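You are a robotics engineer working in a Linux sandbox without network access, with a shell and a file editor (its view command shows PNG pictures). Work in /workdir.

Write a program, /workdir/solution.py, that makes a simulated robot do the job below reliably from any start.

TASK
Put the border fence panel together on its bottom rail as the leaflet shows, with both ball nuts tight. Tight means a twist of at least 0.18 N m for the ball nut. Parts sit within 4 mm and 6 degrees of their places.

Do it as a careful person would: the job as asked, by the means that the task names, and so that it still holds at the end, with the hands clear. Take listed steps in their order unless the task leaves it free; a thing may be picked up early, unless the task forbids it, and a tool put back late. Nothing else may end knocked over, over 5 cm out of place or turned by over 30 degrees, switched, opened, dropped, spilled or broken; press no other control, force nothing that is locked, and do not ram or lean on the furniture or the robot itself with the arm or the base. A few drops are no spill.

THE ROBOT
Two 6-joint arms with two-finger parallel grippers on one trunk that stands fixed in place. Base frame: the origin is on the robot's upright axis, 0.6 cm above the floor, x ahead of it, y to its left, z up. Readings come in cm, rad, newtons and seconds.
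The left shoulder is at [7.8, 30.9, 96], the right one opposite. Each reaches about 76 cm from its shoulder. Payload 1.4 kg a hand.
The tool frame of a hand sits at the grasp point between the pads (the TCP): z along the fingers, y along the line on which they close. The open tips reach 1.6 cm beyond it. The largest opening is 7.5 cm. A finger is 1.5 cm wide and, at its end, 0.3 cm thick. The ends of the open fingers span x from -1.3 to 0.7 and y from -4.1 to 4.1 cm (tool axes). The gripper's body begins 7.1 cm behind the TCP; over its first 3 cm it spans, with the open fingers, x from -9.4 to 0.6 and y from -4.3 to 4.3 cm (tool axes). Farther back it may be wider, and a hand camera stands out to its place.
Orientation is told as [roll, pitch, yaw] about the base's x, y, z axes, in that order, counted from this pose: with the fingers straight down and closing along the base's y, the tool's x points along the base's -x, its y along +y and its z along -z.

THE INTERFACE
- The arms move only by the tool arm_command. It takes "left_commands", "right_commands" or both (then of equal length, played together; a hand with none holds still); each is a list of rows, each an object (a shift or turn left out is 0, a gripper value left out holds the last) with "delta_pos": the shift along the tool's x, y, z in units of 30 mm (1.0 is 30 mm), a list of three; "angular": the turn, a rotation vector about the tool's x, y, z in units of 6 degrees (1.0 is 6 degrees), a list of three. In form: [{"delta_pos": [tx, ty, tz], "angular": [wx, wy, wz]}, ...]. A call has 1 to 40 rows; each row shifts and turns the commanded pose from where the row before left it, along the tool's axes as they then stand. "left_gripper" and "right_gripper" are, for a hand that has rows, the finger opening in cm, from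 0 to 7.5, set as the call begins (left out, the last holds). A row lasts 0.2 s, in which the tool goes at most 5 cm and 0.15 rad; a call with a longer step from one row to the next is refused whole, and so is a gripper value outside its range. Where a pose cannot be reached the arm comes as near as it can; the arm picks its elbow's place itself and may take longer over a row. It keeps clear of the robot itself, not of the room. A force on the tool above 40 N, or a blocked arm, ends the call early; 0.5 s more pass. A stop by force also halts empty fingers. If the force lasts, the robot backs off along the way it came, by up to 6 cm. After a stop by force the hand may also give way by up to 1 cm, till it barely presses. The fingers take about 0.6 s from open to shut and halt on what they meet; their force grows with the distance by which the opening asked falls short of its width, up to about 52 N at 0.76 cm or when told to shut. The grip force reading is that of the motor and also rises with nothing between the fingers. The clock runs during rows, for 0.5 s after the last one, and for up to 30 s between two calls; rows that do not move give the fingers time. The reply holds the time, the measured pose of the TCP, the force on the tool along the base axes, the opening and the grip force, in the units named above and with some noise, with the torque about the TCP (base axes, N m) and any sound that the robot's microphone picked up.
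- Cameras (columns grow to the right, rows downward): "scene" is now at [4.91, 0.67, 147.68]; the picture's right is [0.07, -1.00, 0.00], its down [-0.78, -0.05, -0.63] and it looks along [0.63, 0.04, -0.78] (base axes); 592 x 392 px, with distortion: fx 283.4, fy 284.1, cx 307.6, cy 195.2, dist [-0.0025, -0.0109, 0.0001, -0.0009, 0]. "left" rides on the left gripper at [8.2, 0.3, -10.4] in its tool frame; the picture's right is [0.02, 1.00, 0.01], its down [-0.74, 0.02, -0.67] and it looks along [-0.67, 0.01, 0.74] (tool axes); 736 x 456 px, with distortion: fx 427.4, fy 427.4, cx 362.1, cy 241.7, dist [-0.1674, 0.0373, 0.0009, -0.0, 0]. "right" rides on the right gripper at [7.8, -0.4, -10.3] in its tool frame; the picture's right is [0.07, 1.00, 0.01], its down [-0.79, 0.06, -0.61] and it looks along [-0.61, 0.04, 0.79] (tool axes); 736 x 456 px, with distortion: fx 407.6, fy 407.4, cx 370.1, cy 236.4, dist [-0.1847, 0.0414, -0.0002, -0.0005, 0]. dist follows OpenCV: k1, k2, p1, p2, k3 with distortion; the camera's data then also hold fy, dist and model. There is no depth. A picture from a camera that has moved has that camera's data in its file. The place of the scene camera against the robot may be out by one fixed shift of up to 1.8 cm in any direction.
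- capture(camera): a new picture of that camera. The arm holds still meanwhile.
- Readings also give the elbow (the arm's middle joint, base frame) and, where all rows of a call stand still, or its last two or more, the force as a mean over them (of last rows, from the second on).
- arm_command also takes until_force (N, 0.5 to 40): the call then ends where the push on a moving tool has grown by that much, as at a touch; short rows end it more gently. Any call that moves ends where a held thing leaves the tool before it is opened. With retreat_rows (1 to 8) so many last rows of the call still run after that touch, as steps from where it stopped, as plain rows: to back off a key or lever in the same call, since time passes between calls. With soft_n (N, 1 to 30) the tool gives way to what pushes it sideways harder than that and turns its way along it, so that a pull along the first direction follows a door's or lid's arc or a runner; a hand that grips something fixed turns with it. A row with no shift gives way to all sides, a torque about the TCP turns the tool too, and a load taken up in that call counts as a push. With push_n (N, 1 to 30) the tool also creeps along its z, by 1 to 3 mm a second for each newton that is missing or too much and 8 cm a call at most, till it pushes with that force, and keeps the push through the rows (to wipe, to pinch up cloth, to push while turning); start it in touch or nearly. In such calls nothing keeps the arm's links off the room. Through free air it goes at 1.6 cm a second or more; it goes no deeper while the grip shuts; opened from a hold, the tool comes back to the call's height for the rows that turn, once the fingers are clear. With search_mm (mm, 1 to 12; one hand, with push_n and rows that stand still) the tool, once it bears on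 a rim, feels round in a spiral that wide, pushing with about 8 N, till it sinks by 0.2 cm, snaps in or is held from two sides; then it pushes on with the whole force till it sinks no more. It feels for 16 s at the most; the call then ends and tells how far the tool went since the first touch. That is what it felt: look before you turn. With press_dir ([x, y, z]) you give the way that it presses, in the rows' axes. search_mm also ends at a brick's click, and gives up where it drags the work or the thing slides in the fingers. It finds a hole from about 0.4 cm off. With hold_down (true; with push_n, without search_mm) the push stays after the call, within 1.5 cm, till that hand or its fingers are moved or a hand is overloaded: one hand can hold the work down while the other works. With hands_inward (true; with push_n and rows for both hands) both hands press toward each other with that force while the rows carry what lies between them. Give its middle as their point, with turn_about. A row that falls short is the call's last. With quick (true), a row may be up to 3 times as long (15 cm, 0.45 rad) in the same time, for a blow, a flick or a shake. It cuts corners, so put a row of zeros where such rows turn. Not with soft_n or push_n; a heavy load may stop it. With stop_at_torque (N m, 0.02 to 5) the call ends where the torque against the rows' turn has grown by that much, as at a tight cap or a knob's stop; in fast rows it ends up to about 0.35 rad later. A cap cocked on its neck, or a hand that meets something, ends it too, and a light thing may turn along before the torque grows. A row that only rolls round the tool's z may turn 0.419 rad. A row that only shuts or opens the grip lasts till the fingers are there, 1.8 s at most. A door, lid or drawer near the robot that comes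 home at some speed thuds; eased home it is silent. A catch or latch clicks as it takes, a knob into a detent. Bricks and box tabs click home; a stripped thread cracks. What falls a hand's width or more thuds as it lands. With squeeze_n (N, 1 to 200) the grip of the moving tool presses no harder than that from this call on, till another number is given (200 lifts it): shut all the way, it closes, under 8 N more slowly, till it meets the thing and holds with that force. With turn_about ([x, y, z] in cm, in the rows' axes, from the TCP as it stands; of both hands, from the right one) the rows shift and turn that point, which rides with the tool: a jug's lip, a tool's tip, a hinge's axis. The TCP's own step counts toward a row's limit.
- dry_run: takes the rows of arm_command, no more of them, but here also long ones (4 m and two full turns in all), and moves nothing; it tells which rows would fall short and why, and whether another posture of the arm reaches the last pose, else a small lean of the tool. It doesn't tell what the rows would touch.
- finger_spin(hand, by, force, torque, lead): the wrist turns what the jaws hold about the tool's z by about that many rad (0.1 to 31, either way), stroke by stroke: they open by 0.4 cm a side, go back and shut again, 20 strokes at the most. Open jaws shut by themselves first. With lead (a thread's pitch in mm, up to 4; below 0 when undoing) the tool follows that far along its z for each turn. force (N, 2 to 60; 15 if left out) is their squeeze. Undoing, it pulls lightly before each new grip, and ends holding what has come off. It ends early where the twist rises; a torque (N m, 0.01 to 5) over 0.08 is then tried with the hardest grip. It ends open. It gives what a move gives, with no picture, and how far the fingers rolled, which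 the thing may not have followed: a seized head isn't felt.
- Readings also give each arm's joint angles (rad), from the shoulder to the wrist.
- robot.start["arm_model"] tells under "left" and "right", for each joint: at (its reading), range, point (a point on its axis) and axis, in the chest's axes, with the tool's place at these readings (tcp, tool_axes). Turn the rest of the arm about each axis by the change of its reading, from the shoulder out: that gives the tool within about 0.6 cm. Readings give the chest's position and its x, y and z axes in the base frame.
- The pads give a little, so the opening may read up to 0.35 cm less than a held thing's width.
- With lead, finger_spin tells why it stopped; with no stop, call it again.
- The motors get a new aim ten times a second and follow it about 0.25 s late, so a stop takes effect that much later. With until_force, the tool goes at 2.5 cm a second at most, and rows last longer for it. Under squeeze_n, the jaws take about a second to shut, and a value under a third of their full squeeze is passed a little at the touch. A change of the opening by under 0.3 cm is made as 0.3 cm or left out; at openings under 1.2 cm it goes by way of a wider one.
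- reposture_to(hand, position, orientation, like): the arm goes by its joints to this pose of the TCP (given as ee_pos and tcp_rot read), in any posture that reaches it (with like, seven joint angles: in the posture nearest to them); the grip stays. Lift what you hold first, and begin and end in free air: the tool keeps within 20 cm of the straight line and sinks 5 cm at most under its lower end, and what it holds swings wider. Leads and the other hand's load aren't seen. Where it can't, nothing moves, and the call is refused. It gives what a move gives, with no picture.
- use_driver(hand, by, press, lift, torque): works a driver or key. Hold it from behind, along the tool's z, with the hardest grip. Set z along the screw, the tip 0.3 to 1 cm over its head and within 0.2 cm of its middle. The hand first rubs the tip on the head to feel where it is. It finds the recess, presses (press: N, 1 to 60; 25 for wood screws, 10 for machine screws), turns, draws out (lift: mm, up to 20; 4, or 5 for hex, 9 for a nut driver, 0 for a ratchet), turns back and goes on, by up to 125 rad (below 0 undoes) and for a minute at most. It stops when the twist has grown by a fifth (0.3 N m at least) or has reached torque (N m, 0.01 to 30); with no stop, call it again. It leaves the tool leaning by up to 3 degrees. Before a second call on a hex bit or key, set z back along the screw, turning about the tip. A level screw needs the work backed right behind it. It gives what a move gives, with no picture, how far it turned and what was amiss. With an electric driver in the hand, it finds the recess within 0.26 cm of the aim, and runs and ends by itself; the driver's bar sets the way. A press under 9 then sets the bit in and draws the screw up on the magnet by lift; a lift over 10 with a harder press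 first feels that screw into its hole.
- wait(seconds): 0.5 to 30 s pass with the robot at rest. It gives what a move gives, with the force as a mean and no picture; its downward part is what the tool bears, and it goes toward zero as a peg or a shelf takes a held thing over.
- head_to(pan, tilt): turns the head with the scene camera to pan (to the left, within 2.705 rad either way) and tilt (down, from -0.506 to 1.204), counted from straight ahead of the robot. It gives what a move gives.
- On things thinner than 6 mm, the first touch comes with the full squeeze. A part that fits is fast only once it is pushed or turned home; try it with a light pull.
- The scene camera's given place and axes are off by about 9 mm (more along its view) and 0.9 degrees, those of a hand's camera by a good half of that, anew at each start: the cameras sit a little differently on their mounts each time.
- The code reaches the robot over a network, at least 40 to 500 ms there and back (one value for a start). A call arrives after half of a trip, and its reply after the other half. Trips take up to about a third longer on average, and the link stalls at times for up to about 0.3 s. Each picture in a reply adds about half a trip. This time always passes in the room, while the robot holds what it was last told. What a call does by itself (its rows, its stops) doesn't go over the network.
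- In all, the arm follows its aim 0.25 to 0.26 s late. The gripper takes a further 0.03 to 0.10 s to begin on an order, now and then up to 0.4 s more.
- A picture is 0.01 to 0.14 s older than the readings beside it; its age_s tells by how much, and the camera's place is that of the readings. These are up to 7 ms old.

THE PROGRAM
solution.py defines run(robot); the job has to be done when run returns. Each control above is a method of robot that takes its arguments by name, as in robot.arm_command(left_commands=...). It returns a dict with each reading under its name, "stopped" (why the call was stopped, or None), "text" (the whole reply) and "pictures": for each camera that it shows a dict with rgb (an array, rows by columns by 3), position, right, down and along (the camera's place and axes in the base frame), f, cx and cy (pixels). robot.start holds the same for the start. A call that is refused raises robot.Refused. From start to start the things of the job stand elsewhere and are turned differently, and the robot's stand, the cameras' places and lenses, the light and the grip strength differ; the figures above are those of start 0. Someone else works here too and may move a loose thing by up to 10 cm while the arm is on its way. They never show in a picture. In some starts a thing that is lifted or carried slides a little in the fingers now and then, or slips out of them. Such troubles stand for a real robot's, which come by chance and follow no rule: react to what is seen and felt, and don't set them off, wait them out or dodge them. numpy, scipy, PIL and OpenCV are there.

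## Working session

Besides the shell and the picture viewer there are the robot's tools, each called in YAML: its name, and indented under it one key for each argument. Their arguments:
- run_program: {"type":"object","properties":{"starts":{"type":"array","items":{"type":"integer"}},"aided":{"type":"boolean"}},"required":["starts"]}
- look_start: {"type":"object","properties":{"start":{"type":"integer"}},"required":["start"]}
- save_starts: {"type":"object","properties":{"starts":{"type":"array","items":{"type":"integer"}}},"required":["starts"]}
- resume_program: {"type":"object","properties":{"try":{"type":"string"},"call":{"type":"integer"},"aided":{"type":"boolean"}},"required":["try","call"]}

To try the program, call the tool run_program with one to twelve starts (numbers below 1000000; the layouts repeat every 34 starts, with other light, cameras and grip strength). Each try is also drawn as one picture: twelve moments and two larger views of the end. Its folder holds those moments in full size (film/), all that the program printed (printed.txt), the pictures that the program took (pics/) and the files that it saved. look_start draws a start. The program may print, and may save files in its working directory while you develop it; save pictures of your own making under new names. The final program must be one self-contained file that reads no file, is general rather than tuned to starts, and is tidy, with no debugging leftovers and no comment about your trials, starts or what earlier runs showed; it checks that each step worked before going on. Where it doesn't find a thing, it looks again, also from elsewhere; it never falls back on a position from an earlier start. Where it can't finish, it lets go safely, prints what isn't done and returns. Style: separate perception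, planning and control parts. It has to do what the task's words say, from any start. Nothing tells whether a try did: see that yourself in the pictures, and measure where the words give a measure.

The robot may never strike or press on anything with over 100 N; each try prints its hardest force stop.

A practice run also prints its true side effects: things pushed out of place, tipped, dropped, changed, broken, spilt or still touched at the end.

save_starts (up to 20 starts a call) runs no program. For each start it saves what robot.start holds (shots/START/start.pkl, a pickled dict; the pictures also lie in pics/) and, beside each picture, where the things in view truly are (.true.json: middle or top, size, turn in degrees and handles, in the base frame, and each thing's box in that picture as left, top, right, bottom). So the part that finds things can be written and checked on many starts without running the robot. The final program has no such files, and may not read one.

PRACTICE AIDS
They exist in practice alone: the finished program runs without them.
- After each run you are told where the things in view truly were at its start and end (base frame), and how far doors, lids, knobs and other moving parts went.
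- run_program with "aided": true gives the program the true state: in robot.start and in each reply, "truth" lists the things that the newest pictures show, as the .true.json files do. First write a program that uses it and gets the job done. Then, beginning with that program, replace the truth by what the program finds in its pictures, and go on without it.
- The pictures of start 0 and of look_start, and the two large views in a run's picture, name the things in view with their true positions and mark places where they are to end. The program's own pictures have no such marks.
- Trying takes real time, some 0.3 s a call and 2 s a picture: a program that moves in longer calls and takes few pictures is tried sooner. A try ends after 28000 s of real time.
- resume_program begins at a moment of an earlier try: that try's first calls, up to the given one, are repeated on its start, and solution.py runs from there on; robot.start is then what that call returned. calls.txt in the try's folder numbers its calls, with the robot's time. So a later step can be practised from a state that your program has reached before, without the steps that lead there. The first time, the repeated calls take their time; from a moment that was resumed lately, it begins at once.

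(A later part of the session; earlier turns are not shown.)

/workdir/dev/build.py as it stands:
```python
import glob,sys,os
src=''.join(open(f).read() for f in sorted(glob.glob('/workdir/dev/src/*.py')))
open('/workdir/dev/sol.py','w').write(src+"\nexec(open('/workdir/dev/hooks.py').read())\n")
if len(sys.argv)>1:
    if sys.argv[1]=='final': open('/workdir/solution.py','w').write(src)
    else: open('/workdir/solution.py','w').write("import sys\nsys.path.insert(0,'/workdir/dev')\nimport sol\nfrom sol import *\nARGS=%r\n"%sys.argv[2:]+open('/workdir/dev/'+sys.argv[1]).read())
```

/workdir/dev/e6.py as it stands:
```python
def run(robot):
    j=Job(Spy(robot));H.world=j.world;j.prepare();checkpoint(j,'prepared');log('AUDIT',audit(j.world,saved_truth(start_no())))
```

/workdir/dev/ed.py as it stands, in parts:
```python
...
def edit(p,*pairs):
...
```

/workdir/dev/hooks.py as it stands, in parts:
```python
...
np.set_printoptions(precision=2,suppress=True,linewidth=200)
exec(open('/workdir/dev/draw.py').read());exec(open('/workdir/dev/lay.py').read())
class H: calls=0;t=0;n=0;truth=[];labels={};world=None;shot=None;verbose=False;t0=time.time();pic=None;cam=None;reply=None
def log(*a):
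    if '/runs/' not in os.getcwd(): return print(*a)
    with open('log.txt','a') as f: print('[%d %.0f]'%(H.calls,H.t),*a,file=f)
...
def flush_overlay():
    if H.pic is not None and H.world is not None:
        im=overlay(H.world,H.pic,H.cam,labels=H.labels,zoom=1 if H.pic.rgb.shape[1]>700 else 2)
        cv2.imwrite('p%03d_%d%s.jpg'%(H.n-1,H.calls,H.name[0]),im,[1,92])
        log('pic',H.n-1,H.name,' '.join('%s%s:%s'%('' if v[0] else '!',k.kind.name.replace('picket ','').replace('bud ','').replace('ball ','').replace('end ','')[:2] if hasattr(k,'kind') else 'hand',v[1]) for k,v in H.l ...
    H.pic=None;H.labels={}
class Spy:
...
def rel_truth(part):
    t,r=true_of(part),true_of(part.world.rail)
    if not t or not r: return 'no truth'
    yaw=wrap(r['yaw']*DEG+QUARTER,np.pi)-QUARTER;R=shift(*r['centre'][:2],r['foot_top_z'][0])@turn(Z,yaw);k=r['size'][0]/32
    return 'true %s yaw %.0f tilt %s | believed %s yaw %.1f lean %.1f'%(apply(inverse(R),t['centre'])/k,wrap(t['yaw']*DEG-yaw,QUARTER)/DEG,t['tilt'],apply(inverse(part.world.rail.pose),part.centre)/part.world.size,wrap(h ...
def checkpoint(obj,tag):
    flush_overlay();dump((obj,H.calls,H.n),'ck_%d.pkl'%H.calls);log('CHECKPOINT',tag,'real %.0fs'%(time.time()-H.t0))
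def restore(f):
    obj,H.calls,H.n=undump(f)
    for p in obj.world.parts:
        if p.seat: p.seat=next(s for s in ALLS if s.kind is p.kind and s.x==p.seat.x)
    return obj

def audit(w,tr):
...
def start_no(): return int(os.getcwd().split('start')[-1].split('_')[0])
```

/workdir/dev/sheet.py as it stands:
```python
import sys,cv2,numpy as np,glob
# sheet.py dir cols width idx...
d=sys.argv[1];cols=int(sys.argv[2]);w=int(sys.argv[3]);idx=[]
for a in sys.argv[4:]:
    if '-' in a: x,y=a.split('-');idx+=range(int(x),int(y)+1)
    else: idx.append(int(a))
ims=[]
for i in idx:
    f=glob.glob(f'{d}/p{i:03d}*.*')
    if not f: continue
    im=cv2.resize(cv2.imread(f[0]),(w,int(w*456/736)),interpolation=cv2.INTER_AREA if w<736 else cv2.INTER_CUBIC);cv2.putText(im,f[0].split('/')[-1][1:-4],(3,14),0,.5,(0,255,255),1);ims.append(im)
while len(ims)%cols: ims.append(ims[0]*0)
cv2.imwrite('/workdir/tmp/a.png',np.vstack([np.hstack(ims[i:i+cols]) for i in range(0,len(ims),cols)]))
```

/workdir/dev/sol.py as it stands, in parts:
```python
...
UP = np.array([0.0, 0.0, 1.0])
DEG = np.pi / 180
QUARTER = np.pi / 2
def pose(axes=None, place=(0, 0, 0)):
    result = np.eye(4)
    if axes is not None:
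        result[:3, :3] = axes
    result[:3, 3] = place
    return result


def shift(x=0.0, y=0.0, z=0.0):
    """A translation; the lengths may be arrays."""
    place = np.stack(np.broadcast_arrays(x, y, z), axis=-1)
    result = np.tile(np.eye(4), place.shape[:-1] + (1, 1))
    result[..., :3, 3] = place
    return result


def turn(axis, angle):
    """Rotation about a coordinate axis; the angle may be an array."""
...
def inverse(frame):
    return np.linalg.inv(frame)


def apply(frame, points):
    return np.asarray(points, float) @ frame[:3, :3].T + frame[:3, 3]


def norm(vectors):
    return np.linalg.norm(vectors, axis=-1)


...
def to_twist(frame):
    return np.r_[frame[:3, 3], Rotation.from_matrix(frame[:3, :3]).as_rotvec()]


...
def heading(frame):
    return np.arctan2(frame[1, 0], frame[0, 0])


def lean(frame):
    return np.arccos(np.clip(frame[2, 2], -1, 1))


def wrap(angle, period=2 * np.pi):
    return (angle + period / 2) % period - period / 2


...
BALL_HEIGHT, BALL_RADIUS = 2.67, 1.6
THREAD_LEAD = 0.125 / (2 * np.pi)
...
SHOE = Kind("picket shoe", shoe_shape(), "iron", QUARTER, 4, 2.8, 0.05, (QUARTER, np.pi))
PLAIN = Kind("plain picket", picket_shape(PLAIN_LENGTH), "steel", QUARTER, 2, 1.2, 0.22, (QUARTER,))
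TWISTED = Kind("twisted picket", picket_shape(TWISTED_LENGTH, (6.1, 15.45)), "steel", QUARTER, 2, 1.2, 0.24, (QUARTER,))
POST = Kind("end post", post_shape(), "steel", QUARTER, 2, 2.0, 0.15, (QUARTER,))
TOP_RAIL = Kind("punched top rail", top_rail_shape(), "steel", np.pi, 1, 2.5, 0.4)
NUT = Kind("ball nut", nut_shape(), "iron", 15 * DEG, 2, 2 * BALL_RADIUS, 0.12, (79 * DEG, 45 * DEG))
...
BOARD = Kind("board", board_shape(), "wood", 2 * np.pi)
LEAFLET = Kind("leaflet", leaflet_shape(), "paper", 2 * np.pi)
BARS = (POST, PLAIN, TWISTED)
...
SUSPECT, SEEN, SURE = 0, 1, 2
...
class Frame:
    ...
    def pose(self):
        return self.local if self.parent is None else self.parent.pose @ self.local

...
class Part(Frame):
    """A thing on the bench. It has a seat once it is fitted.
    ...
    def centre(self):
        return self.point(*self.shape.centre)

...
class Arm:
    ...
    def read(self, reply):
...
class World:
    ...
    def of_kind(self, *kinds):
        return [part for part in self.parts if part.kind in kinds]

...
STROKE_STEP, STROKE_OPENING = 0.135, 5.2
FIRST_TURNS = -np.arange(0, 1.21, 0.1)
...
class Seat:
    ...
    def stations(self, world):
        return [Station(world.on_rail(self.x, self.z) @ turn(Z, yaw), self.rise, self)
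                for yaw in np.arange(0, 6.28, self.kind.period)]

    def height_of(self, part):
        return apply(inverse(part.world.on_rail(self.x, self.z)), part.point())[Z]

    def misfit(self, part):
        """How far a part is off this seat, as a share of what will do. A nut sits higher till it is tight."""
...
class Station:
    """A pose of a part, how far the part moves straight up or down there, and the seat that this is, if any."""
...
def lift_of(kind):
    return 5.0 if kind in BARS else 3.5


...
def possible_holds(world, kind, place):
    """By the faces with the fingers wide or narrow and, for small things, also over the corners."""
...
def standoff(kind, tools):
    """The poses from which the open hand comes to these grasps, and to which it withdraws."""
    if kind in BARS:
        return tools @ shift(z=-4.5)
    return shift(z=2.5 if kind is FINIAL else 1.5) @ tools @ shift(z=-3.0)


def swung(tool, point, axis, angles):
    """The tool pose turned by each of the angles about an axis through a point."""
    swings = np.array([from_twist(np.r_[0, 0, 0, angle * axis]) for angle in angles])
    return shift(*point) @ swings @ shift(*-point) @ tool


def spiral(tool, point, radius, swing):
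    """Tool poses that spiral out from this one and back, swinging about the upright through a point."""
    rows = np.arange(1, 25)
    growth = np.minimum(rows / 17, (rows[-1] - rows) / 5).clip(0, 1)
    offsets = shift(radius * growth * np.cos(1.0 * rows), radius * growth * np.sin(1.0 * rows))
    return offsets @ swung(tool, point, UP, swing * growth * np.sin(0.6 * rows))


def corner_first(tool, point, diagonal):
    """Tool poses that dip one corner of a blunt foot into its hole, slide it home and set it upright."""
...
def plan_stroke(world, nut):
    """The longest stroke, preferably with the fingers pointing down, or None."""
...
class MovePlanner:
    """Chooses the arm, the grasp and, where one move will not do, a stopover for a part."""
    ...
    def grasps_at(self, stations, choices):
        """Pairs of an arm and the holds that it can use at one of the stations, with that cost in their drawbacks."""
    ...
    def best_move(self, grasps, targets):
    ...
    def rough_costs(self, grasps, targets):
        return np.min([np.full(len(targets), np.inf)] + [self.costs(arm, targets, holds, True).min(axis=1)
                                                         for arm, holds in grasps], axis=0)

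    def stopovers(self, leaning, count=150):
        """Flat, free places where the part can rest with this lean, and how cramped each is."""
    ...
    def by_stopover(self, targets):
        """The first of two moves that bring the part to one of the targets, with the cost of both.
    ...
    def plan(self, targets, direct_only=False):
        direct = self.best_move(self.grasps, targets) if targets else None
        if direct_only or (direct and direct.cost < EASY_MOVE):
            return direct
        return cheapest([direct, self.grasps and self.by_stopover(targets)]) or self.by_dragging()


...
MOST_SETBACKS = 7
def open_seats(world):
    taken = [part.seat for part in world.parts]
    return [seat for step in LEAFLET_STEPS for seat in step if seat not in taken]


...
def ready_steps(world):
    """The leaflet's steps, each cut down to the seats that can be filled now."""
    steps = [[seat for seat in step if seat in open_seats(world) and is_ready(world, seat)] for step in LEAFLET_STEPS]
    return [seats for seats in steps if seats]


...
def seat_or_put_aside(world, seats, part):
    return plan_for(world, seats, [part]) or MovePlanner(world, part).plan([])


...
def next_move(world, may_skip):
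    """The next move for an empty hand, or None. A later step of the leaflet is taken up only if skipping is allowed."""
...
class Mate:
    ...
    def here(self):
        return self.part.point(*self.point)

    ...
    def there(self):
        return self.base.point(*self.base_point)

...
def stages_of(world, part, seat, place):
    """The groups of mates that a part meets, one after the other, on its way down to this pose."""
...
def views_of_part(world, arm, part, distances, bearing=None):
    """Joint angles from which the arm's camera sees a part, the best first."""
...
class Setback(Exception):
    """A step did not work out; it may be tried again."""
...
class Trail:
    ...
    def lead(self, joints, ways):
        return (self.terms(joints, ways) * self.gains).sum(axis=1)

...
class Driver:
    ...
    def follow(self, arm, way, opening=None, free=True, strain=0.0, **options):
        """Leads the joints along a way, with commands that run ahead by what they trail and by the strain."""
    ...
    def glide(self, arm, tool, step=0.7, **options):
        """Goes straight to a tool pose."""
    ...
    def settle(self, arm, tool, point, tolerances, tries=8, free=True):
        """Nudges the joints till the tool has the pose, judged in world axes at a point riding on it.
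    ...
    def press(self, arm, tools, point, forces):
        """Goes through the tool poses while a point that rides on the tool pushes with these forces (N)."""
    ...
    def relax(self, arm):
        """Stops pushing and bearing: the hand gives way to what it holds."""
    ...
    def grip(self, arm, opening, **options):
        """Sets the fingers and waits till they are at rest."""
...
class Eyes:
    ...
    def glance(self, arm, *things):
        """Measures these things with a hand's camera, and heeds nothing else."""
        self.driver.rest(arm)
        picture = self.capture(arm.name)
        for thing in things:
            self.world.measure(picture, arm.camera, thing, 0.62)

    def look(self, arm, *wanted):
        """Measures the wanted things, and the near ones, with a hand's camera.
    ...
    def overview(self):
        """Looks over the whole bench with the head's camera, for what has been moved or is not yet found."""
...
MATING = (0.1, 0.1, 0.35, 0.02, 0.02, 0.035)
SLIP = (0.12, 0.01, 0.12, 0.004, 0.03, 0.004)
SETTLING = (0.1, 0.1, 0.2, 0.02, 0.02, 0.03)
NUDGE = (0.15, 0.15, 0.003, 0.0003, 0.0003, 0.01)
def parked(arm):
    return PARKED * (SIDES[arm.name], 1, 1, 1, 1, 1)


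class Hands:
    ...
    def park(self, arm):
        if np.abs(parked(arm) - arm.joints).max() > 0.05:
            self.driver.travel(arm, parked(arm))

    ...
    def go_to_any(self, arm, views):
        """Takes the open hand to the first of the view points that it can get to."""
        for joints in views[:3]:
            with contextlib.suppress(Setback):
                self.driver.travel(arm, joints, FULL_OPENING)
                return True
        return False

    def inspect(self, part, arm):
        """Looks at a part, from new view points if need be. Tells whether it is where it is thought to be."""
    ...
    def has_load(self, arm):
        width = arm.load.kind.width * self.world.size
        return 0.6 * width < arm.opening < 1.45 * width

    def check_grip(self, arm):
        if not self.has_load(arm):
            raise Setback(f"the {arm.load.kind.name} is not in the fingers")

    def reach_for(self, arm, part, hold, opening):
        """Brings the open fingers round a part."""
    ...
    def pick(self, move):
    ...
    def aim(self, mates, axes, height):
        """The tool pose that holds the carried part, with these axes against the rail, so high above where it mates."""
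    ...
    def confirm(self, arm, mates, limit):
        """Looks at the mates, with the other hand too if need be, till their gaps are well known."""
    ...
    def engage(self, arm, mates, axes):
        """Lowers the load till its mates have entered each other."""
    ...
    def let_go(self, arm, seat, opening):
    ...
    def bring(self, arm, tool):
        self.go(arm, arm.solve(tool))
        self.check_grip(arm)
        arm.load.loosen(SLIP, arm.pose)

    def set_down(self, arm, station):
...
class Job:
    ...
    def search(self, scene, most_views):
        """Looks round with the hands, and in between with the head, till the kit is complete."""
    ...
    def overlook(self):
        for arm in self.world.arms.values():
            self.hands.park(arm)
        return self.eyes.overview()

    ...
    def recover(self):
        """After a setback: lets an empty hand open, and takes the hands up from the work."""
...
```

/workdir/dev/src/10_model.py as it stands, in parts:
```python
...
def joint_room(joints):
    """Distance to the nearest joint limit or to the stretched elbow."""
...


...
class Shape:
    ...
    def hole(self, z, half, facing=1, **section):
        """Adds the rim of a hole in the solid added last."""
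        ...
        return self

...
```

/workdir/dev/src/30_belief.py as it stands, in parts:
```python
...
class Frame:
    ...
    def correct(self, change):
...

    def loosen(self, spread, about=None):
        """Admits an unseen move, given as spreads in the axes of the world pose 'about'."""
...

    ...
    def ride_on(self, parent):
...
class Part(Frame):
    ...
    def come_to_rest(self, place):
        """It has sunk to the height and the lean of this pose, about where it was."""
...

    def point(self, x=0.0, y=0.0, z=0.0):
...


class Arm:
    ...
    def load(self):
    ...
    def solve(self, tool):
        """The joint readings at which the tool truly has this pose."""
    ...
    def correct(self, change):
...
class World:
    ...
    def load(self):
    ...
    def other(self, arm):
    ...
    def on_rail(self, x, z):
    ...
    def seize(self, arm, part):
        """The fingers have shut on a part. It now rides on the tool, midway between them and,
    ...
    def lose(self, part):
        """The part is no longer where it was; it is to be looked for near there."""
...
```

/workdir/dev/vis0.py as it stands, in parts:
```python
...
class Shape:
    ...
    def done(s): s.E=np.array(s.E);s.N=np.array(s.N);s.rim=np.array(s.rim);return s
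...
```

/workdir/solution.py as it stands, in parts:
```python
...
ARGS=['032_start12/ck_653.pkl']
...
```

```bash
cd /workdir/dev; ./L 033 "CHECK\|pic" 230; ./L 032 "CHECK\|pic" 200 | tail -12; tail -8 ../runs/033_start12/calls.txt | cut -c1-200
```

```text
/workdir/runs/033_start12
[656 1266] stroke 0.25 True gap 3.12 58.7 M [ 0.02  0.1  -0.03] [ 0.08 -0.11  0.64] F [-10.3   0.7   0.5] lag [ -8.48  -8.4   48.17 -30.01  -7.89  39.75] went [-0.02  0.02 -2.35]
[658 1267]    h true [-13.99   0.05  20.13] yaw -10 tilt 0 | believed [-14.17   0.12  20.16] yaw -11.8 lean 0.7
[662 1278] stroke 0.3 True gap 3.12 59.6 M [-0.05  0.06  0.  ] [-0.01 -0.1   0.79] F [-5.5 -2.1  0.1] lag [ 1.73  2.9   8.8  11.02 -3.63 67.19] went [-0.03  0.01 -0.55]
[664 1279]    h true [ 46.   -10.05   1.46] yaw 10 tilt 80 | believed [-14.14   0.1   20.13] yaw -11.8 lean 0.4
[668 1289] stroke 0.3 True gap 3.12 59.3 M [ 0.    0.1  -0.02] [-0.08 -0.08  0.74] F [-5.8 -0.5  0.1] lag [ 0.21  1.79 10.9   6.52  4.01 67.71] went [-0.04  0.01 -0.56]
[670 1290]    h true [-14.09   0.03  20.13] yaw -11 tilt 0 | believed [-14.13   0.09  20.14] yaw -11.8 lean 0.4
[674 1299] stroke 0.45 True gap 3.12 58.9 M [-0.11 -0.01 -0.06] [-0.09 -0.09  0.73] F [-1.3 -3.5  0.4] lag [ 1.01  2.2   5.42 12.4   2.48 65.6 ] went [-0.04  0.01 -0.55]
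[676 1300]    h true [-14.09   0.03  20.13] yaw -15 tilt 0 | believed [-14.12   0.09  20.13] yaw -11.9 lean 0.4
[680 1310] stroke 0.6 True gap 3.12 58.8 M [ 0.21 -0.12  0.04] [-0.16 -0.13  0.81] F [-8.3  0.1  1.3] lag [ 2.41  1.84  2.53 13.   -0.17 65.05] went [-0.04  0.01 -0.55]
[682 1311]    h true [-14.09   0.03  20.13] yaw -15 tilt 0 | believed [-14.12   0.08  20.13] yaw -11.9 lean 0.3
[686 1318] stroke None True gap 3.12 59.2 M [-0.17 -0.01 -0.07] [0.14 0.   0.85] F [ 1.4 -4.9  0.5] lag [  2.   -23.29  14.82 -10.95  -8.79  63.73] went [-0.03  0.01 -0.07]
[688 1319]    h true [-14.09   0.03  20.13] yaw -15 tilt 0 | believed [-14.13   0.08  20.13] yaw -11.9 lean 0.3
[692 1325] stroke None True gap 3.12 59.0 M [-0.14  0.   -0.02] [-0.11  0.04  0.62] F [ 2.6 -3.7  0.6] lag [ -3.28 -19.27   8.75  -2.     9.54  62.13] went [-0.04  0.02 -0.19]
[694 1326]    h true [-14.09   0.03  20.13] yaw -16 tilt 0 | believed [-14.13   0.08  20.13] yaw -12.0 lean 0.2
[698 1333] stroke None True gap 3.12 59.5 M [-0.13 -0.04 -0.11] [ 0.06 -0.11  1.04] F [-3.2 -3.2  0.2] lag [  2.7   13.2  -13.01  23.97 -17.2   84.76] went [-0.04  0.01 -0.41]
[700 1334]    h true [ 46.   -10.05   1.46] yaw 10 tilt 80 | believed [-14.13   0.08  20.13] yaw -12.1 lean 0.2
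[674 1310]    h [0.05 0.1  0.05] 1.4908688555305671 true [-14.09   0.03  20.13] yaw 5 tilt 0 | believed [-14.14   0.08  20.18] yaw -11.8 lean 1.5
[677 1321] !! arm_command stopped in row 21 (left hand): the held thing left the tool; the commanded pose is now the measured one stopped in row 21 (left hand): the held thing left the tool; the comma
[677 1321] stroke 21 False gap 0.0 0.1 M [ 0.    0.02 -0.01] F [-1.  -0.8  0.4] lag [0. 0. 0. 0. 0. 0.] left [ 2.23 -0.1  -0.24  0.05  0.08  0.03]
[679 1327]    back M [-0.07  0.03 -0.05] [-0.32 -0.17 -0.23  0.01  0.01 -0.01]
[681 1328]    h [0.04 0.08 0.04] 1.5390797702082977 true [-14.09   0.03  20.13] yaw 4 tilt 0 | believed [-14.13   0.07  20.17] yaw -11.8 lean 1.5
[684 1339] stroke 22 True gap 3.24 0.0 M [ 0.1  -0.04  0.29] F [-6.5  0.2 -3.4] lag [  7.23   7.23 -15.62   5.25 -20.91  29.47] left [-0.48 -0.06 -0.06 -0.   -0.    0.02]
[686 1347]    back M [-0.01  0.1  -0.07] [ 0.14 -0.04 -0.32  0.    0.    0.  ]
[688 1348]    h [0.06 0.09 0.05] 1.3982649661227087 true [-14.09   0.03  20.13] yaw 4 tilt 0 | believed [-14.14   0.08  20.18] yaw -11.8 lean 1.4
[691 1358] !! arm_command stopped in row 20 (left hand): the held thing left the tool; the commanded pose is now the measured one stopped in row 20 (left hand): the held thing left the tool; the comma
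[691 1358] stroke 23 False gap 0.0 0.0 M [-0.04 -0.01 -0.03] F [-0.1 -0.2  0.2] lag [0. 0. 0. 0. 0. 0.] left [ 2.19 -0.02 -0.17  0.11  0.08  0.07]
[693 1364]    back M [-0.08  0.   -0.03] [-0.24 -0.28 -0.31  0.01  0.   -0.01]
[695 1364]    h [0.04 0.09 0.04] 1.2506592781743175 true [-14.09   0.03  20.13] yaw 4 tilt 0 | believed [-14.13   0.07  20.17] yaw -11.8 lean 1.3
693 1326.4 s arm_command
694 1326.6 s capture
695 1328.5 s arm_command
696 1329.8 s arm_command
697 1330.7 s arm_command
698 1333.2 s arm_command
699 1334.3 s arm_command
700 1334.5 s capture
```

```bash
cd /workdir/dev; cat ed.py; python3 - <<'E'
from ed import edit
edit('60','''        boost = np.zeros(6)
        for attempt in range(tries + 1):''','''        boost = np.zeros(6)
        if norm(apply(tool, riding) - point) > 0.8 or norm(to_twist(inverse(arm.pose) @ tool)[3:]) > 0.08:
            self.glide(arm, tool, free=free)
        for attempt in range(tries + 1):''')
E
python3 - <<'E'
import re
s=open('/workdir/dev/lay.py').read()
s=s.replace("    Part(w,LEAFLET,","""    t=w.of_kind(TOP_RAIL)[0];R=turn(Z,wrap(heading(t.pose),np.pi)-QUARTER);sd=np.sign((w.rail.centre-t.centre)@R[:3,0])
    Part(w,BOARD,shift(*t.centre[:2],w.bench)@R@shift(-7*sd),w.table)
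    Part(w,LEAFLET,""")
open('/workdir/dev/lay.py','w').write(s)
E
python3 build.py; cat > h1.py <<'E'
from sol import *
import sys
for st in map(int,sys.argv[1:]):
    w=world_of(st)
    for a in w.arms.values(): a.joints=a.command=parked(a)
    out=[]
    for k in range(14):
        if ready_steps(w)[0][0].kind is not SHOE: break
        t=time.time();m=next_move(w,False)
        if not m: out.append('NONE %.0fs %s'%(time.time()-t,[p.centre[:2] for p in w.of_kind(SHOE) if not p.seat]));break
        p=m.part;out.append('%s%s %s %.1f %s->%s (%.0fs)'%('DRAG '*(m.opening==0),p.kind.name.split()[-1],m.arm.name[0],m.cost,p.centre[:2].round(),'seat' if m.target.seat else m.target.pose[:2,3].round(),time.time()-t))
        p.local=inverse(p.parent.pose)@m.target.pose;p.seat=m.target.seat
    print(st,' | '.join(out),flush=True)
E
export OMP_NUM_THREADS=1; (timeout 550 python3 h1.py 1 2 11 6 9 > /tmp/a.txt 2>&1 &); timeout 550 python3 h1.py 13 17 21 14 19 >/tmp/b.txt 2>&1; sleep 20; cat /tmp/a.txt /tmp/b.txt
```

```text
import glob
def edit(p,*pairs):
    p=glob.glob('/workdir/dev/src/'+p+'*')[0] if p[0].isdigit() else '/workdir/dev/'+p
    s=open(p).read()
    for a,b in zip(pairs[::2],pairs[1::2]):
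        if isinstance(a,tuple):
            assert s.count(a[0])==1,(p,a,s.count(a[0]));i=s.index(a[0]);j=s.index(a[1],i+1) if a[1] else len(s);s=s[:i]+b+s[j:]
        else:
            assert s.count(a)==1,(p,a,s.count(a));s=s.replace(a,b)
    open(p,'w').write(s)
1 shoe l 0.0 [31.  7.]->seat (1s) | shoe l 0.0 [24. 40.]->seat (0s) | shoe l 0.0 [26. 14.]->seat (0s) | DRAG shoe l 15.2 [42. 40.]->[41. 45.] (1s) | shoe l 1.5 [41. 45.]->seat (0s)
2 shoe l 0.1 [52. 21.]->seat (0s) | shoe l 0.4 [59. 28.]->seat (0s) | shoe l 0.3 [72. 23.]->seat (0s) | DRAG shoe r 8.0 [ 72. -12.]->[ 63. -13.] (2s) | shoe r 0.1 [ 63. -13.]->seat (0s)
11 shoe l 0.0 [39. 25.]->seat (0s) | shoe l 0.2 [47. 40.]->seat (0s) | shoe l 2.5 [52. 21.]->seat (0s) | NONE 0s [array([77.7, 32.4])]
6 shoe l 0.1 [44. 43.]->seat (0s) | shoe l 1.2 [49. 18.]->seat (0s) | shoe r 2.8 [42. 23.]->seat (0s) | shoe l 6.5 [54. 34.]->[31.  8.] (1s) | shoe r 0.0 [31.  8.]->seat (0s)
9 shoe l 0.0 [28.  2.]->seat (0s) | shoe l 0.0 [58. 15.]->seat (0s) | shoe l 0.3 [32. 47.]->seat (0s) | shoe l 3.4 [40. 28.]->seat (1s)
13 shoe l 0.0 [27. 22.]->seat (0s) | shoe l 0.0 [23. 48.]->seat (0s) | shoe r 0.8 [47. 20.]->seat (0s) | DRAG shoe l 5.3 [22. 39.]->[20. 47.] (4s) | shoe l 0.0 [20. 47.]->seat (0s)
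17 shoe l 0.0 [27. 76.]->seat (0s) | shoe l 1.5 [27. 66.]->seat (0s) | shoe l 0.5 [32. 67.]->seat (0s) | post l 1.0 [30. 61.]->[15. 78.] (1s) | DRAG shoe l 8.0 [36. 60.]->[32. 68.] (1s) | shoe l 0.6 [32. 68.]->seat (0s)
21 shoe l 0.0 [43.  6.]->seat (0s) | shoe r 0.0 [27.  3.]->seat (0s) | shoe l 1.6 [42. 22.]->seat (0s) | DRAG shoe l 8.4 [52. 21.]->[51. 27.] (1s) | shoe l 1.7 [51. 27.]->seat (0s)
14 shoe l 0.0 [40.  9.]->seat (0s) | shoe l 0.0 [30. 29.]->seat (0s) | shoe l 0.0 [24. 38.]->seat (0s) | shoe l 5.4 [46. 46.]->[39. 15.] (0s) | shoe r 0.0 [39. 15.]->seat (0s)
19 shoe l 0.0 [21. 53.]->seat (0s) | shoe l 0.0 [22. 44.]->seat (0s) | shoe l 1.0 [50. 69.]->seat (0s) | shoe l 8.5 [48. 55.]->seat (1s)
```

```bash
cd /workdir/dev; python3 - <<'E'
from ed import edit
edit('70','''NUDGE = (0.15, 0.15, 0.003, 0.0003, 0.0003, 0.01)
''','''NUDGE = (0.15, 0.15, 0.003, 0.0003, 0.0003, 0.01)
FULL_SQUEEZE, NUT_SQUEEZE = 200, 40
FIRM_TWIST = 0.28
''',
('    def pick(self, move):','    def aim('),'''    def pick(self, move):
        arm, part, driver = move.arm, move.part, self.driver
        self.reach_for(arm, part, move.hold, move.opening)
        source = Station(part.pose, lift_of(part.kind))
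        driver.grip(arm, 0, squeeze_n=FULL_SQUEEZE)
        driver.relax(arm)
        self.world.seize(arm, part)
        self.check_grip(arm)
        if not self.lift(arm, source.rise):
            self.let_go(arm, source, move.opening)
            raise Setback(f"the {part.kind.name} does not come up")
        self.check_grip(arm)
        part.loosen(SLIP, arm.pose)
        self.eyes.look(arm, part)

    def lift(self, arm, rise):
        """Raises the load, by stages if it comes out of a hole in which it may jam. Tells whether it came."""
        start = arm.pose
        for height in (1.8, rise) if arm.load.kind in BARS else (rise,):
            self.driver.glide(arm, shift(z=height) @ start, free=height == rise)
            if arm.pose[2, 3] - start[2, 3] < 0.85 * height - 1.1:
                self.driver.glide(arm, start, free=False)
                return False
        return True

    def drag(self, move):
        """Slides a shoe along with the shut fingertips in its hole."""
        arm, part, driver = move.arm, move.part, self.driver
        self.reach_for(arm, part, inverse(part.pose) @ shift(z=0.5) @ part.pose @ move.hold, 0)
        run = np.r_[(move.target.pose - part.pose)[:2, 3], 0]
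        shares = np.r_[0, 0, np.linspace(0, 1, int(norm(run) / 0.5) + 2)]
        driver.press(arm, shift(*np.outer(run, shares)) @ part.pose @ move.hold, part.centre, -3 * UP)
        part.local = inverse(part.parent.pose) @ shift(*run) @ part.pose
        part.upset(1.0)
        driver.glide(arm, shift(z=2) @ arm.pose)
        driver.glide(arm, standoff(part.kind, part.pose @ move.hold))
        if not self.inspect(part, arm):
            raise Setback(f"the {part.kind.name} did not come along")

''',
('    def engage(self, arm','    def let_go('),'''    def engage(self, arm, mates, axes):
        """Lowers the load till its mates have entered each other."""
        driver, part = self.driver, arm.load
        span = max(abs(mate.point[0]) for mate in mates)
        tolerances = np.minimum(MATING, (1, 1, 1, 1, 1, 0.12 / (span + 1)))
        is_watched, entry = part.kind not in BARS, 0.1 if part.kind is NUT else 0.4

        def middle():
            return np.mean([mate.here for mate in mates], axis=0)

        def is_in():
            self.check_grip(arm)
            if is_watched:
                part.loosen(SLIP, arm.pose)
                self.eyes.look(watcher, *things)
            log('   depth', [mate.here - mate.there for mate in mates], (arm.command - arm.joints - driver.trails[arm].lead(arm.joints, 0)) * 1e3)
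            return all(mate.here[2] < mate.there[2] - entry for mate in mates)

        for attempt in range(4):
            if attempt or is_watched or mates[0].doubt > 0.13:
                driver.glide(arm, self.aim(mates, axes, 0.9))
                watcher, things = self.confirm(arm, mates, 0.1 / (1 + attempt))
                log('doubt', mates[0].doubt, rel_truth(part))
            if part.kind is POST:
                diagonal = self.world.rail.pose[:3, :2] @ (np.sign(mates[0].base_point[0]), -(-1) ** attempt) / 2 ** 0.5
                tools = corner_first(self.aim(mates, axes, 0), mates[0].there, diagonal)
                driver.glide(arm, tools[0])
                driver.settle(arm, tools[0], middle(), tolerances, 5)
                driver.press(arm, tools, middle(), np.outer(np.arange(len(tools)) > 6, 1.5 * diagonal)
                             - np.outer(np.arange(len(tools)) > 2, 2 * UP))
            else:
                driver.settle(arm, self.aim(mates, axes, 0.6), middle(), tolerances, 5)
                driver.glide(arm, self.aim(mates, axes, -0.7), 0.3, free=False)
            if is_in():
                return
            tool = self.aim(mates, axes, -0.4)
            driver.press(arm, spiral(tool, middle(), 0.35, 0.3 / (span + 6)), middle(), -2.5 * UP)
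            if is_in():
                return
            part.loosen(SLIP, arm.pose)
            self.world.rail.loosen(NUDGE)
        raise Setback(f"the {part.kind.name} does not go in")

''',
('    def let_go(','    def bring('),'''    def let_go(self, arm, station, opening):
        part = arm.load
        self.driver.relax(arm)
        part.seat = station.seat
        part.ride_on(self.world.rail if part.seat else self.world.table)
        self.driver.grip(arm, max(opening, arm.opening + 1.0))
        if part.kind is SHOE or not part.seat:
            part.come_to_rest(station.pose)
        part.loosen(SETTLING)
        if part.seat:
            self.world.rail.loosen(NUDGE)
        self.driver.glide(arm, standoff(part.kind, arm.pose), 1.0)

''',
('    def fit(self',None),'''    def fit(self, arm, station):
        """Takes the load to its seat."""
        driver, part, seat = self.driver, arm.load, station.seat
        stages = stages_of(self.world, part, seat, station.pose)
        axes = inverse(self.world.rail.pose) @ station.pose
        self.bring(arm, self.aim(stages[0], axes, 2.5))
        if seat.kind is SHOE:
            driver.glide(arm, self.aim(stages[0], axes, 0.8))
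            self.confirm(arm, stages[0], 0.08)
            driver.settle(arm, self.aim(stages[0], axes, 0.15), part.point(), (0.07, 0.07, 0.12, 0.03, 0.03, 0.025))
            return
        for mates in stages:
            self.engage(arm, mates, axes)
        if seat.kind is NUT:
            driver.press(arm, swung(arm.pose, part.point(), UP, FIRST_TURNS), part.point(), -2 * UP)
        else:
            depth = self.world.on_rail(seat.x, seat.z)[2, 3] - mates[0].there[2]
            driver.glide(arm, self.aim(mates, axes, depth - 0.3), 0.4, free=False)

    def put(self, move):
        arm, part, seat = move.arm, move.part, move.target.seat
        if seat:
            self.fit(arm, move.target)
        else:
            self.set_down(arm, move.target)
        self.check_grip(arm)
        self.let_go(arm, move.target, move.opening)
        if not self.inspect(part, arm):
            raise Setback(f"the {part.kind.name} is not where it was put")
        log('PUT', part.kind.name, seat and (seat.x, round(seat.misfit(part), 2)), rel_truth(part))
        if seat and seat.misfit(part) > 1 and self.inspect(part, self.world.other(arm), anew=True) and seat.misfit(part) > 1:
            part.seat = None
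            raise Setback(f"the {part.kind.name} does not sit right")

    def turn_nut(self, arm, nut, tools):
        """Makes one stroke, which ends early if the nut stands firm. Gives the twist (N m) that it met at the end."""
        driver, way = self.driver, arm.solve(shift(*nut.point(z=BALL_HEIGHT)) @ tools)
        way = way[joint_room(way) > 0]
        if len(way) < 3 or not driver.follow(arm, way[norm(way - arm.joints).argmin()::-1]):
            raise Setback("the hand cannot swing round the ball nut")
        driver.grip(arm, 0, squeeze_n=NUT_SQUEEZE)
        is_low, start = nut.seat.height_of(nut) < 0.3, arm.pose
        for piece in np.array_split(way, len(way) // 7 + 1 if is_low else 1):
            if arm.opening < 0.8 * NUT.width * nut.size or not driver.follow(arm, piece, free=False):
                break
            if abs(arm.moment[Z]) > FIRM_TWIST + 0.1:
                break
        strained, turned = arm.moment[Z], to_twist(arm.pose @ inverse(start))[3 + Z]
        driver.grip(arm, STROKE_OPENING)
        nut.correct([0, 0, THREAD_LEAD * turned * (not is_low), 0, 0, 0])
        nut.loosen([0.05, 0.05, 0.05, 0.01, 0.01, 0])
        log('   stroke %.2f' % turned, strained, arm.moment[Z], 'h %.2f' % nut.seat.height_of(nut), rel_truth(nut))
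        return abs(strained - arm.moment[Z])

    def tighten(self, nut):
        """Runs a nut down its stud till it stands firm twice, with a twist well over the one asked for."""
        stroke, firm = plan_stroke(self.world, nut), 0
        if not stroke:
            raise Setback("no hand can turn the ball nut")
        arm, heights = stroke.arm, [nut.seat.height_of(nut)]
        per_round = int(20 / (STROKE_STEP * len(stroke.tools))) + 1
        self.park(self.world.other(arm))
        self.reach_for(arm, nut, inverse(nut.pose) @ shift(*nut.point(z=BALL_HEIGHT)) @ stroke.entry, STROKE_OPENING)
        while firm < 2 and (len(heights) <= per_round or heights[-1] < heights[-1 - per_round] - 0.1):
            firm = (firm + 1) * (self.turn_nut(arm, nut, stroke.tools) > FIRM_TWIST)
            self.eyes.glance(arm, self.world.rail, *self.world.of_kind(TOP_RAIL), nut)
            heights.append(nut.seat.height_of(nut))
        nut.is_tight = firm == 2 and heights[-1] < 0.3
        if firm == 2 and not nut.is_tight:
            for _ in heights:
                self.turn_nut(arm, nut, stroke.tools[::-1])
            nut.seat = None
        self.leave_nut(arm, nut, stroke)
        if not nut.is_tight:
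            self.inspect(nut, arm)
            raise Setback("the ball nut does not come tight")

    def leave_nut(self, arm, nut, stroke):
        ball = shift(*nut.point(z=BALL_HEIGHT))
        way = arm.solve(ball @ stroke.tools)
        first, last = (np.nanargmin(norm(way - joints)) for joints in (arm.joints, arm.solve(ball @ stroke.entry)))
        self.driver.follow(arm, way[np.linspace(first, last, abs(first - last) + 1).astype(int)])
        self.driver.glide(arm, standoff(NUT, arm.pose), 1.0)
''',
('    def inspect(self','            if not looker'),'''    def inspect(self, part, arm, anew=False):
        """Looks at a part, from new view points if asked or if need be. Tells whether it is where it is thought to be."""
        for looker in (None, arm, self.world.other(arm))[anew:]:
''')
edit('80',('    def recover(self',None),'''    def recover(self):
        """After a setback: lets an empty hand open, and takes the hands up from the work."""
        part = self.world.load
        if part and self.hands.has_load(part.parent):
            self.driver.glide(part.parent, shift(z=2) @ part.parent.pose)
        elif part:
            self.world.lose(part)
            self.driver.grip(part.parent, part.kind.width + 1.5)
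            self.driver.glide(part.parent, standoff(part.kind, part.parent.pose))

    def take_stock(self):
        """Looks for what has been moved or lost, and notes what has been found in its seat."""
        world = self.world
        self.eyes.overview()
        if world.clue is not None:
            self.search(self.overlook(), 12)
        for part, seat in itertools.product(world.parts, open_seats(world)):
            if part.is_loose and part.kind is seat.kind and part.certainty == SURE and seat.misfit(part) < 0.8:
                part.seat = seat
                part.ride_on(world.rail)

    def look_again(self):
        """With no move in sight: searches for what is missing, and has a new look at what is wanted next."""
        world = self.world
        self.search(self.overlook(), 15)
        for part in world.of_kind(*(seat.kind for seat in ready_steps(world)[0])):
            if part.is_loose and part in world.parts:
                self.hands.inspect(part, world.nearest_arm(part.centre), anew=True)

    def carry_out(self, move):
        log('MOVE', move.part.kind.name, move.arm.name, move.part.centre, 'cost %.1f' % move.cost, 'hold', move.hold[:3, 3], 'tilt %.0f' % (np.arccos(-move.hold[2, 2]) / DEG), 'open %.1f' % move.opening, move.target.seat.x if move.target.seat else move.target.pose[:3, 3])
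        self.part, self.bound_for = move.part, move.seats
        move.part.setbacks += 0.25 * (not move.target.seat)
        if move.part.is_held:
            self.hands.put(move)
        elif move.opening:
            self.hands.pick(move)
        else:
            self.hands.drag(move)

    def step(self):
        """Does what is due next. Tells whether anything is left that can be done."""
        world, self.part = self.world, None
        if world.load:
            move = seat_or_put_aside(world, self.bound_for * (world.load.setbacks < MOST_SETBACKS), world.load)
        else:
            self.take_stock()
            self.part = next(iter(slack_nuts(world)), None)
            if self.part and self.part.setbacks < MOST_SETBACKS:
                self.hands.tighten(self.part)
                return True
            if not open_seats(world):
                return not self.passes_inspection()
            move = next_move(world, may_skip=self.idle_steps > 2)
        self.idle_steps = 0 if move else self.idle_steps + 1
        if move:
            self.carry_out(move)
        elif not world.load:
            self.look_again()
        return self.idle_steps < 5

    def passes_inspection(self):
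        """Looks at the finished panel with both hands. Tells whether every part is still in its seat."""
        for arm in self.world.arms.values():
            self.hands.park(self.world.other(arm))
            if self.hands.go_to_any(arm, views_of_part(self.world, arm, self.world.of_kind(TOP_RAIL)[0], (26, 40))):
                self.eyes.look(arm)
        return not open_seats(self.world)

    def attempt(self, action):
        """Gives what the action gives, or None after a setback, from which it recovers."""
        try:
            return action()
        except (Setback, ValueError) as setback:
            print(f"Setback: {setback}.")
            log('SETBACK', setback if isinstance(setback, Setback) else __import__('traceback').format_exc())
            self.setbacks += 1
            if self.part:
                self.part.setbacks += 1
            with contextlib.suppress(Setback, ValueError):
                self.recover()
        return None

    def work(self):
        if any(self.attempt(self.prepare) for _ in range(3)):
            while self.setbacks < MOST_SETBACKS_IN_ALL and self.attempt(self.step) is not False:
                pass

    def stand_clear(self):
        """Puts down what is still held, and takes the arms away."""
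        if self.world.load:
            self.attempt(functools.partial(self.hands.give_up_load, self.world.load.parent))
        for arm in 2 * list(self.world.arms.values()):
            self.attempt(functools.partial(self.hands.park, arm))

    def report(self):
        undone = [f"the {seat.kind.name} at {seat.x:+.0f} cm is not in place" for seat in open_seats(self.world)]
        undone += [f"the ball nut at {nut.seat.x:+.0f} cm is not tight" for nut in slack_nuts(self.world)]
        print(f"Not done: {'; '.join(undone)}." if undone else "The panel is together and both ball nuts are tight.")


def run(robot):
    job = Job(robot)
    try:
        job.work()
    finally:
        job.stand_clear()
        job.report()
''','''        self.search(scene, 25)
''','''        self.search(scene, 25)
        return True
''','''self.driver, self.eyes)
''','''self.driver, self.eyes)
        self.part, self.bound_for, self.setbacks, self.idle_steps = None, (), 0, 0
''','''class Job:
''','''MOST_SETBACKS_IN_ALL = 40


class Job:
''')
edit('70','''    def fit(self''','''    def give_up_load(self, arm):
        """Puts the load aside or, if there is no room for that, lowers it onto whatever is below."""
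        move = MovePlanner(self.world, arm.load).plan([])
        if move:
            self.set_down(arm, move.target)
        else:
            way = arm.solve(shift(z=-np.arange(0, arm.load.centre[Z] - self.world.bench, 0.5)) @ arm.pose)
            self.driver.follow(arm, way[np.logical_and.accumulate(joint_room(way) > -0.02)], free=False, until_force=8)
        self.let_go(arm, Station(arm.load.pose, 0), 0)

    def fit(self''')
edit('53','''def is_ready(''','''def slack_nuts(world):
    return [nut for nut in world.of_kind(NUT) if nut.seat and not nut.is_tight]


def is_ready(''')
edit('30','''    def of_kind(self''','''    def nearest_arm(self, point):
        return min(self.arms.values(), key=lambda arm: norm(arm.foot.pose[:3, 3] - point))

    def of_kind(self''','''    def upset(self, far)''','''    @property
    def is_locked(self):
        """Whether it is kept in its seat by a part fitted later, or by its own thread."""
        keepers = {SHOE: (PLAIN, TWISTED), TOP_RAIL: (NUT,), **dict.fromkeys(BARS, (TOP_RAIL,))}.get(self.kind, ())
        seats = [other.seat for other in self.world.of_kind(*keepers) if other.seat and self.seat]
        return self.is_tight or any(self.kind is not SHOE or seat.x == self.seat.x for seat in seats)

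    def upset(self, far)''')
edit('55','min(self.world.arms.values(), key=lambda each: norm(each.foot.pose[:3, 3] - target))','self.world.nearest_arm(target)')
edit('65','elif not seen[part]:','elif not seen[part] and not part.is_locked:')
E
cat > e7.py <<'E'
import traceback
def run(robot):
    robot=Spy(robot);stop=ARGS[0];most=int(ARGS[1])
    if len(ARGS)>2:
        j=restore('/workdir/runs/'+ARGS[2]);H.world=j.world
        for k,v in dict(part=None,bound_for=(),idle_steps=0).items(): j.__dict__.setdefault(k,v)
        j.setbacks=0
        if len(ARGS)>3: exec(ARGS[3],dict(globals(),j=j,w=j.world))
    else:
        j=Job(robot);H.world=j.world
        if not any(j.attempt(j.prepare) for _ in range(3)): return
        checkpoint(j,'prepared')
        if start_no()<22: log('AUDIT',audit(j.world,saved_truth(start_no())))
    w=j.world
    try:
      while not (open_seats(w) and stop in open_seats(w)[0].kind.name) and j.setbacks<most and j.attempt(j.step) is not False:
        checkpoint(j,'')
      checkpoint(j,'end')
      if not w.load: j.stand_clear()
      j.report()
    except Exception: log(traceback.format_exc())
    flush_overlay()
E
python3 build.py e7.py none 3 033_start12/ck_700.pkl "n=slack_nuts(w)[0];n.is_tight=True;j.hands.leave_nut(j.st.arm,n,j.st)"
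```

```text
(no output)
```

resume_program:
  try: "033_start12"
  call: 700
  aided: true

```text
start 12: the program ran to its end; ended at 1406 s after 41 calls; force stops 0; side effects: none; picture: runs/034_start12/film.png
truly, at the start (base frame, cm): bottom rail middle [46.8, -10.6, 76.2], turned -99.0 degrees; picket shoe middle [37.3, -1.4, 75.2], turned 117.0 degrees; plain picket middle [60.6, 29.4, 85.3], turned 84.0 degrees; bud finial middle [31.5, -15.1, 77.4], turned 165.0 degrees; picket shoe middle [51.2, 49.5, 75.2], turned -159.0 degrees; twisted picket middle [60.0, 23.4, 86.3], turned 79.0 degrees; bud finial middle [35.2, -50.3, 78.4], turned -179.0 degrees; picket shoe middle [43.5, 14.8, 76.1], turned 156.0 degrees; twisted picket middle [59.4, 17.5, 86.3], turned -94.0 degrees; bud finial middle [40.1, -41.0, 78.4], turned 86.0 degrees; picket shoe middle [30.2, -6.0, 75.2], turned -124.0 degrees; plain picket middle [58.8, 11.6, 85.3], turned -2.0 degrees; bud finial middle [47.2, -29.5, 75.4], turned 109.0 degrees; end post middle [50.4, 25.5, 84.5], turned -97.0 degrees; end post middle [49.6, 17.3, 84.5], turned -3.0 degrees; punched top rail middle [45.5, -35.3, 77.0], turned 155.0 degrees
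truly, at the end (base frame, cm): bottom rail middle [46.8, -10.6, 76.2], turned -99.0 degrees; picket shoe middle [46.4, -13.4, 78.9], turned 171.0 degrees; plain picket middle [45.5, -19.1, 85.6], turned 81.0 degrees; bud finial middle [31.5, -15.1, 77.4], turned 165.0 degrees; picket shoe middle [48.2, -2.0, 78.9], turned 171.0 degrees; twisted picket middle [47.3, -7.7, 86.6], turned 81.0 degrees; bud finial middle [35.2, -50.3, 78.4], turned -179.0 degrees; picket shoe middle [45.5, -19.1, 78.9], turned 171.0 degrees; twisted picket middle [46.4, -13.4, 86.6], turned -99.0 degrees; bud finial middle [40.1, -41.0, 78.4], turned 86.0 degrees; picket shoe middle [47.3, -7.7, 78.9], turned -99.0 degrees; plain picket middle [48.2, -2.0, 85.6], turned -9.0 degrees; bud finial middle [47.2, -29.5, 75.4], turned 109.0 degrees; end post middle [49.1, 3.7, 84.8], turned -101.0 degrees; end post middle [44.6, -24.8, 84.8], turned -9.0 degrees; punched top rail middle [46.8, -10.6, 92.4], turned -99.0 degrees
Not done: the ball nut at +14 cm is not in place; the bud finial at -8 cm is not in place; the bud finial at +8 cm is not in place; the bud finial at -3 cm is not in place; the bud finial at +3 cm is not in place.
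```

```bash
cd /workdir/dev; ./L 034 "CHECK" 230
```

```text
/workdir/runs/034_start12
[703 1338] pic 142 scene !bo:0.89/4 !ba:0.77/4 !bo:0.98/1 !fi:0.93/0 !fi:0.48/0 !fi:0.93/1 !nu:0.87/0 !fi:0.24/0
[705 1344] pic 143 scene !bo:0.89/4 !ba:0.79/5 !bo:0.98/1 !fi:0.93/0 !fi:0.49/0 !fi:0.92/1 !nu:0.87/0 !fi:0.22/0
[708 1350] pic 144 right bo:0.69/1 !pu:0.61/5 fi:0.74/3 po:0.95/4 fi:0.88/4 nu:0.70/0 fi:0.94/1
[711 1354] pic 145 right bo:0.82/4 fi:0.73/9 !po:0.62/1 fi:0.88/7 nu:0.82/1 fi:0.92/2
[713 1358] pic 146 scene !bo:0.89/4 !ba:0.81/5 !bo:0.98/3 !fi:0.93/0 !fi:0.49/0 !fi:0.93/1 !nu:0.87/0 !fi:0.92/1
[716 1363] pic 147 right bo:0.97/3 nu:0.82/6 fi:0.90/1 fi:0.93/3
[717 1363] pic 148 scene !bo:0.87/3 !ba:0.80/5 !bo:0.93/2 !fi:0.93/0 !fi:0.52/0 !fi:0.97/1 !fi:0.94/1
[719 1368] pic 149 scene !bo:0.87/3 !ba:0.81/5 !bo:0.98/3 !fi:0.91/0 !fi:0.49/0 !fi:0.93/1 !nu:0.87/0 !fi:0.94/0
[722 1373] pic 150 right nu:0.83/12
[723 1373] pic 151 scene !bo:0.88/3 !ba:0.78/5 !bo:0.99/2 !fi:0.93/0 !fi:0.52/0 !fi:0.92/0 !nu:0.88/0 !fi:0.95/0
[725 1378] pic 152 scene !bo:0.89/4 !ba:0.81/5 !bo:0.98/3 !fi:0.91/0 !fi:0.49/0 !fi:0.93/1 !nu:0.88/0 !fi:0.94/0
[728 1383] pic 153 right bo:0.93/2 nu:0.90/3 fi:0.97/3
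[729 1383] pic 154 scene !bo:0.87/3 !ba:0.78/5 !bo:0.93/2 !fi:0.93/0 !fi:0.50/0 !fi:0.94/1 !nu:0.88/0 !fi:0.93/0
[731 1388] pic 155 scene !bo:0.87/3 !ba:0.79/5 !bo:0.99/4 !fi:0.93/0 !fi:0.49/0 !fi:0.93/1 !nu:0.88/0 !fi:0.94/0
[734 1393] pic 156 right nu:0.91/3
[735 1393] pic 157 scene !bo:0.88/3 !ba:0.80/4 !bo:0.95/2 !fi:0.93/0 !fi:0.50/0 !fi:0.93/1 !nu:0.88/0 !fi:0.93/1
[737 1398] pic 158 scene !bo:0.88/4 !ba:0.80/5 !bo:0.98/3 !fi:0.93/0 !fi:0.49/0 !fi:0.93/1 !nu:0.90/0 !fi:0.93/0
[740 1402] pic 159 right bo:0.97/1 nu:0.90/1 po:0.81/0 fi:0.94/2 fi:0.99/0
```

```bash
cd /workdir/dev; ls ../runs/034_start12/ck*; cat > h2.py <<'E'
from sol import *
import sys
j=restore('/workdir/runs/'+sys.argv[1]);w=j.world
seats=ready_steps(w)[0]
for p in w.of_kind(seats[0].kind):
  if p.seat: continue
  pl=MovePlanner(w,p);print(p.kind.name,p.centre,p.certainty,p.setbacks,'lean',lean(p.pose)/DEG,'axis',p.pose[:3,2],[(a.name,len(h.poses),h.drawbacks[0]) for a,h in pl.grasps])
  for s in seats:
    t=s.stations(w);print(s.x,'direct',pl.best_move(pl.grasps,t))
    so,cr=pl.stopovers(0);print(len(so))
    on=pl.grasps_at(t,possible_holds(w,p.kind,so[0].pose)[:1]);print('onward',[(a.name,len(h.poses),h.drawbacks[0],np.unique((np.arccos(-h.poses[:,2,2])/DEG).round())) for a,h in on])
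    print('rough',np.isfinite(pl.rough_costs(pl.grasps,so)).sum(),np.isfinite(pl.rough_costs(on,so)).sum())
    print(pl.by_stopover(t))
E
python3 h2.py 034_start12/$(ls ../runs/034_start12/ | grep ck_ | tail -1)
```

```text
../runs/034_start12/ck_716.pkl
../runs/034_start12/ck_722.pkl
../runs/034_start12/ck_728.pkl
../runs/034_start12/ck_734.pkl
../runs/034_start12/ck_740.pkl
ball nut [ 28.29 -56.72  75.59] 2 0 lean 80.5935754040801 axis [0.99 0.01 0.16] []
14.0 direct None
150
onward [('right', 120, np.float64(1.3935152723091634e-05), array([16., 22., 28., 34., 40.]))]
rough 0 109
None
```

```bash
cd /workdir/dev; cat > t.py <<'E'
from sol import *
j=restore('/workdir/runs/034_start12/ck_740.pkl');w=j.world
p=[p for p in w.of_kind(NUT) if not p.seat][0]
print(w.bench,[np.round(c) for c in w.clutter if norm(np.mean(c,0)[:2]-p.centre[:2])<20], len(w.clutter))
print([(q.kind.name,q.centre,q.certainty) for q in w.parts if norm(q.centre-p.centre)<20])
E
python3 t.py; grep -n "clutter" src/40_finder.py; python3 sheet.py ../runs/034_start12 2 700 150 153 156 158
```

```text
74.11764087929006 [] 26
[('board', array([ 41.31, -44.99,  74.55]), 2), ('bud finial', array([ 34.29, -51.26,  78.14]), 2), ('ball nut', array([ 28.29, -56.72,  75.59]), 2), ('bud finial', array([ 39.17, -41.99,  78.15]), 2)]
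60:                   for low, high in world.clutter] + ROBOT_BODY.solids[:1]
311:            self.find_clutter()
313:    def find_clutter(self):
322:                self.world.clutter.append((np.r_[x - 1.2, run[0] - 0.5, 0], np.r_[x + 1.2, run[-1] + 0.5, 6]))
```

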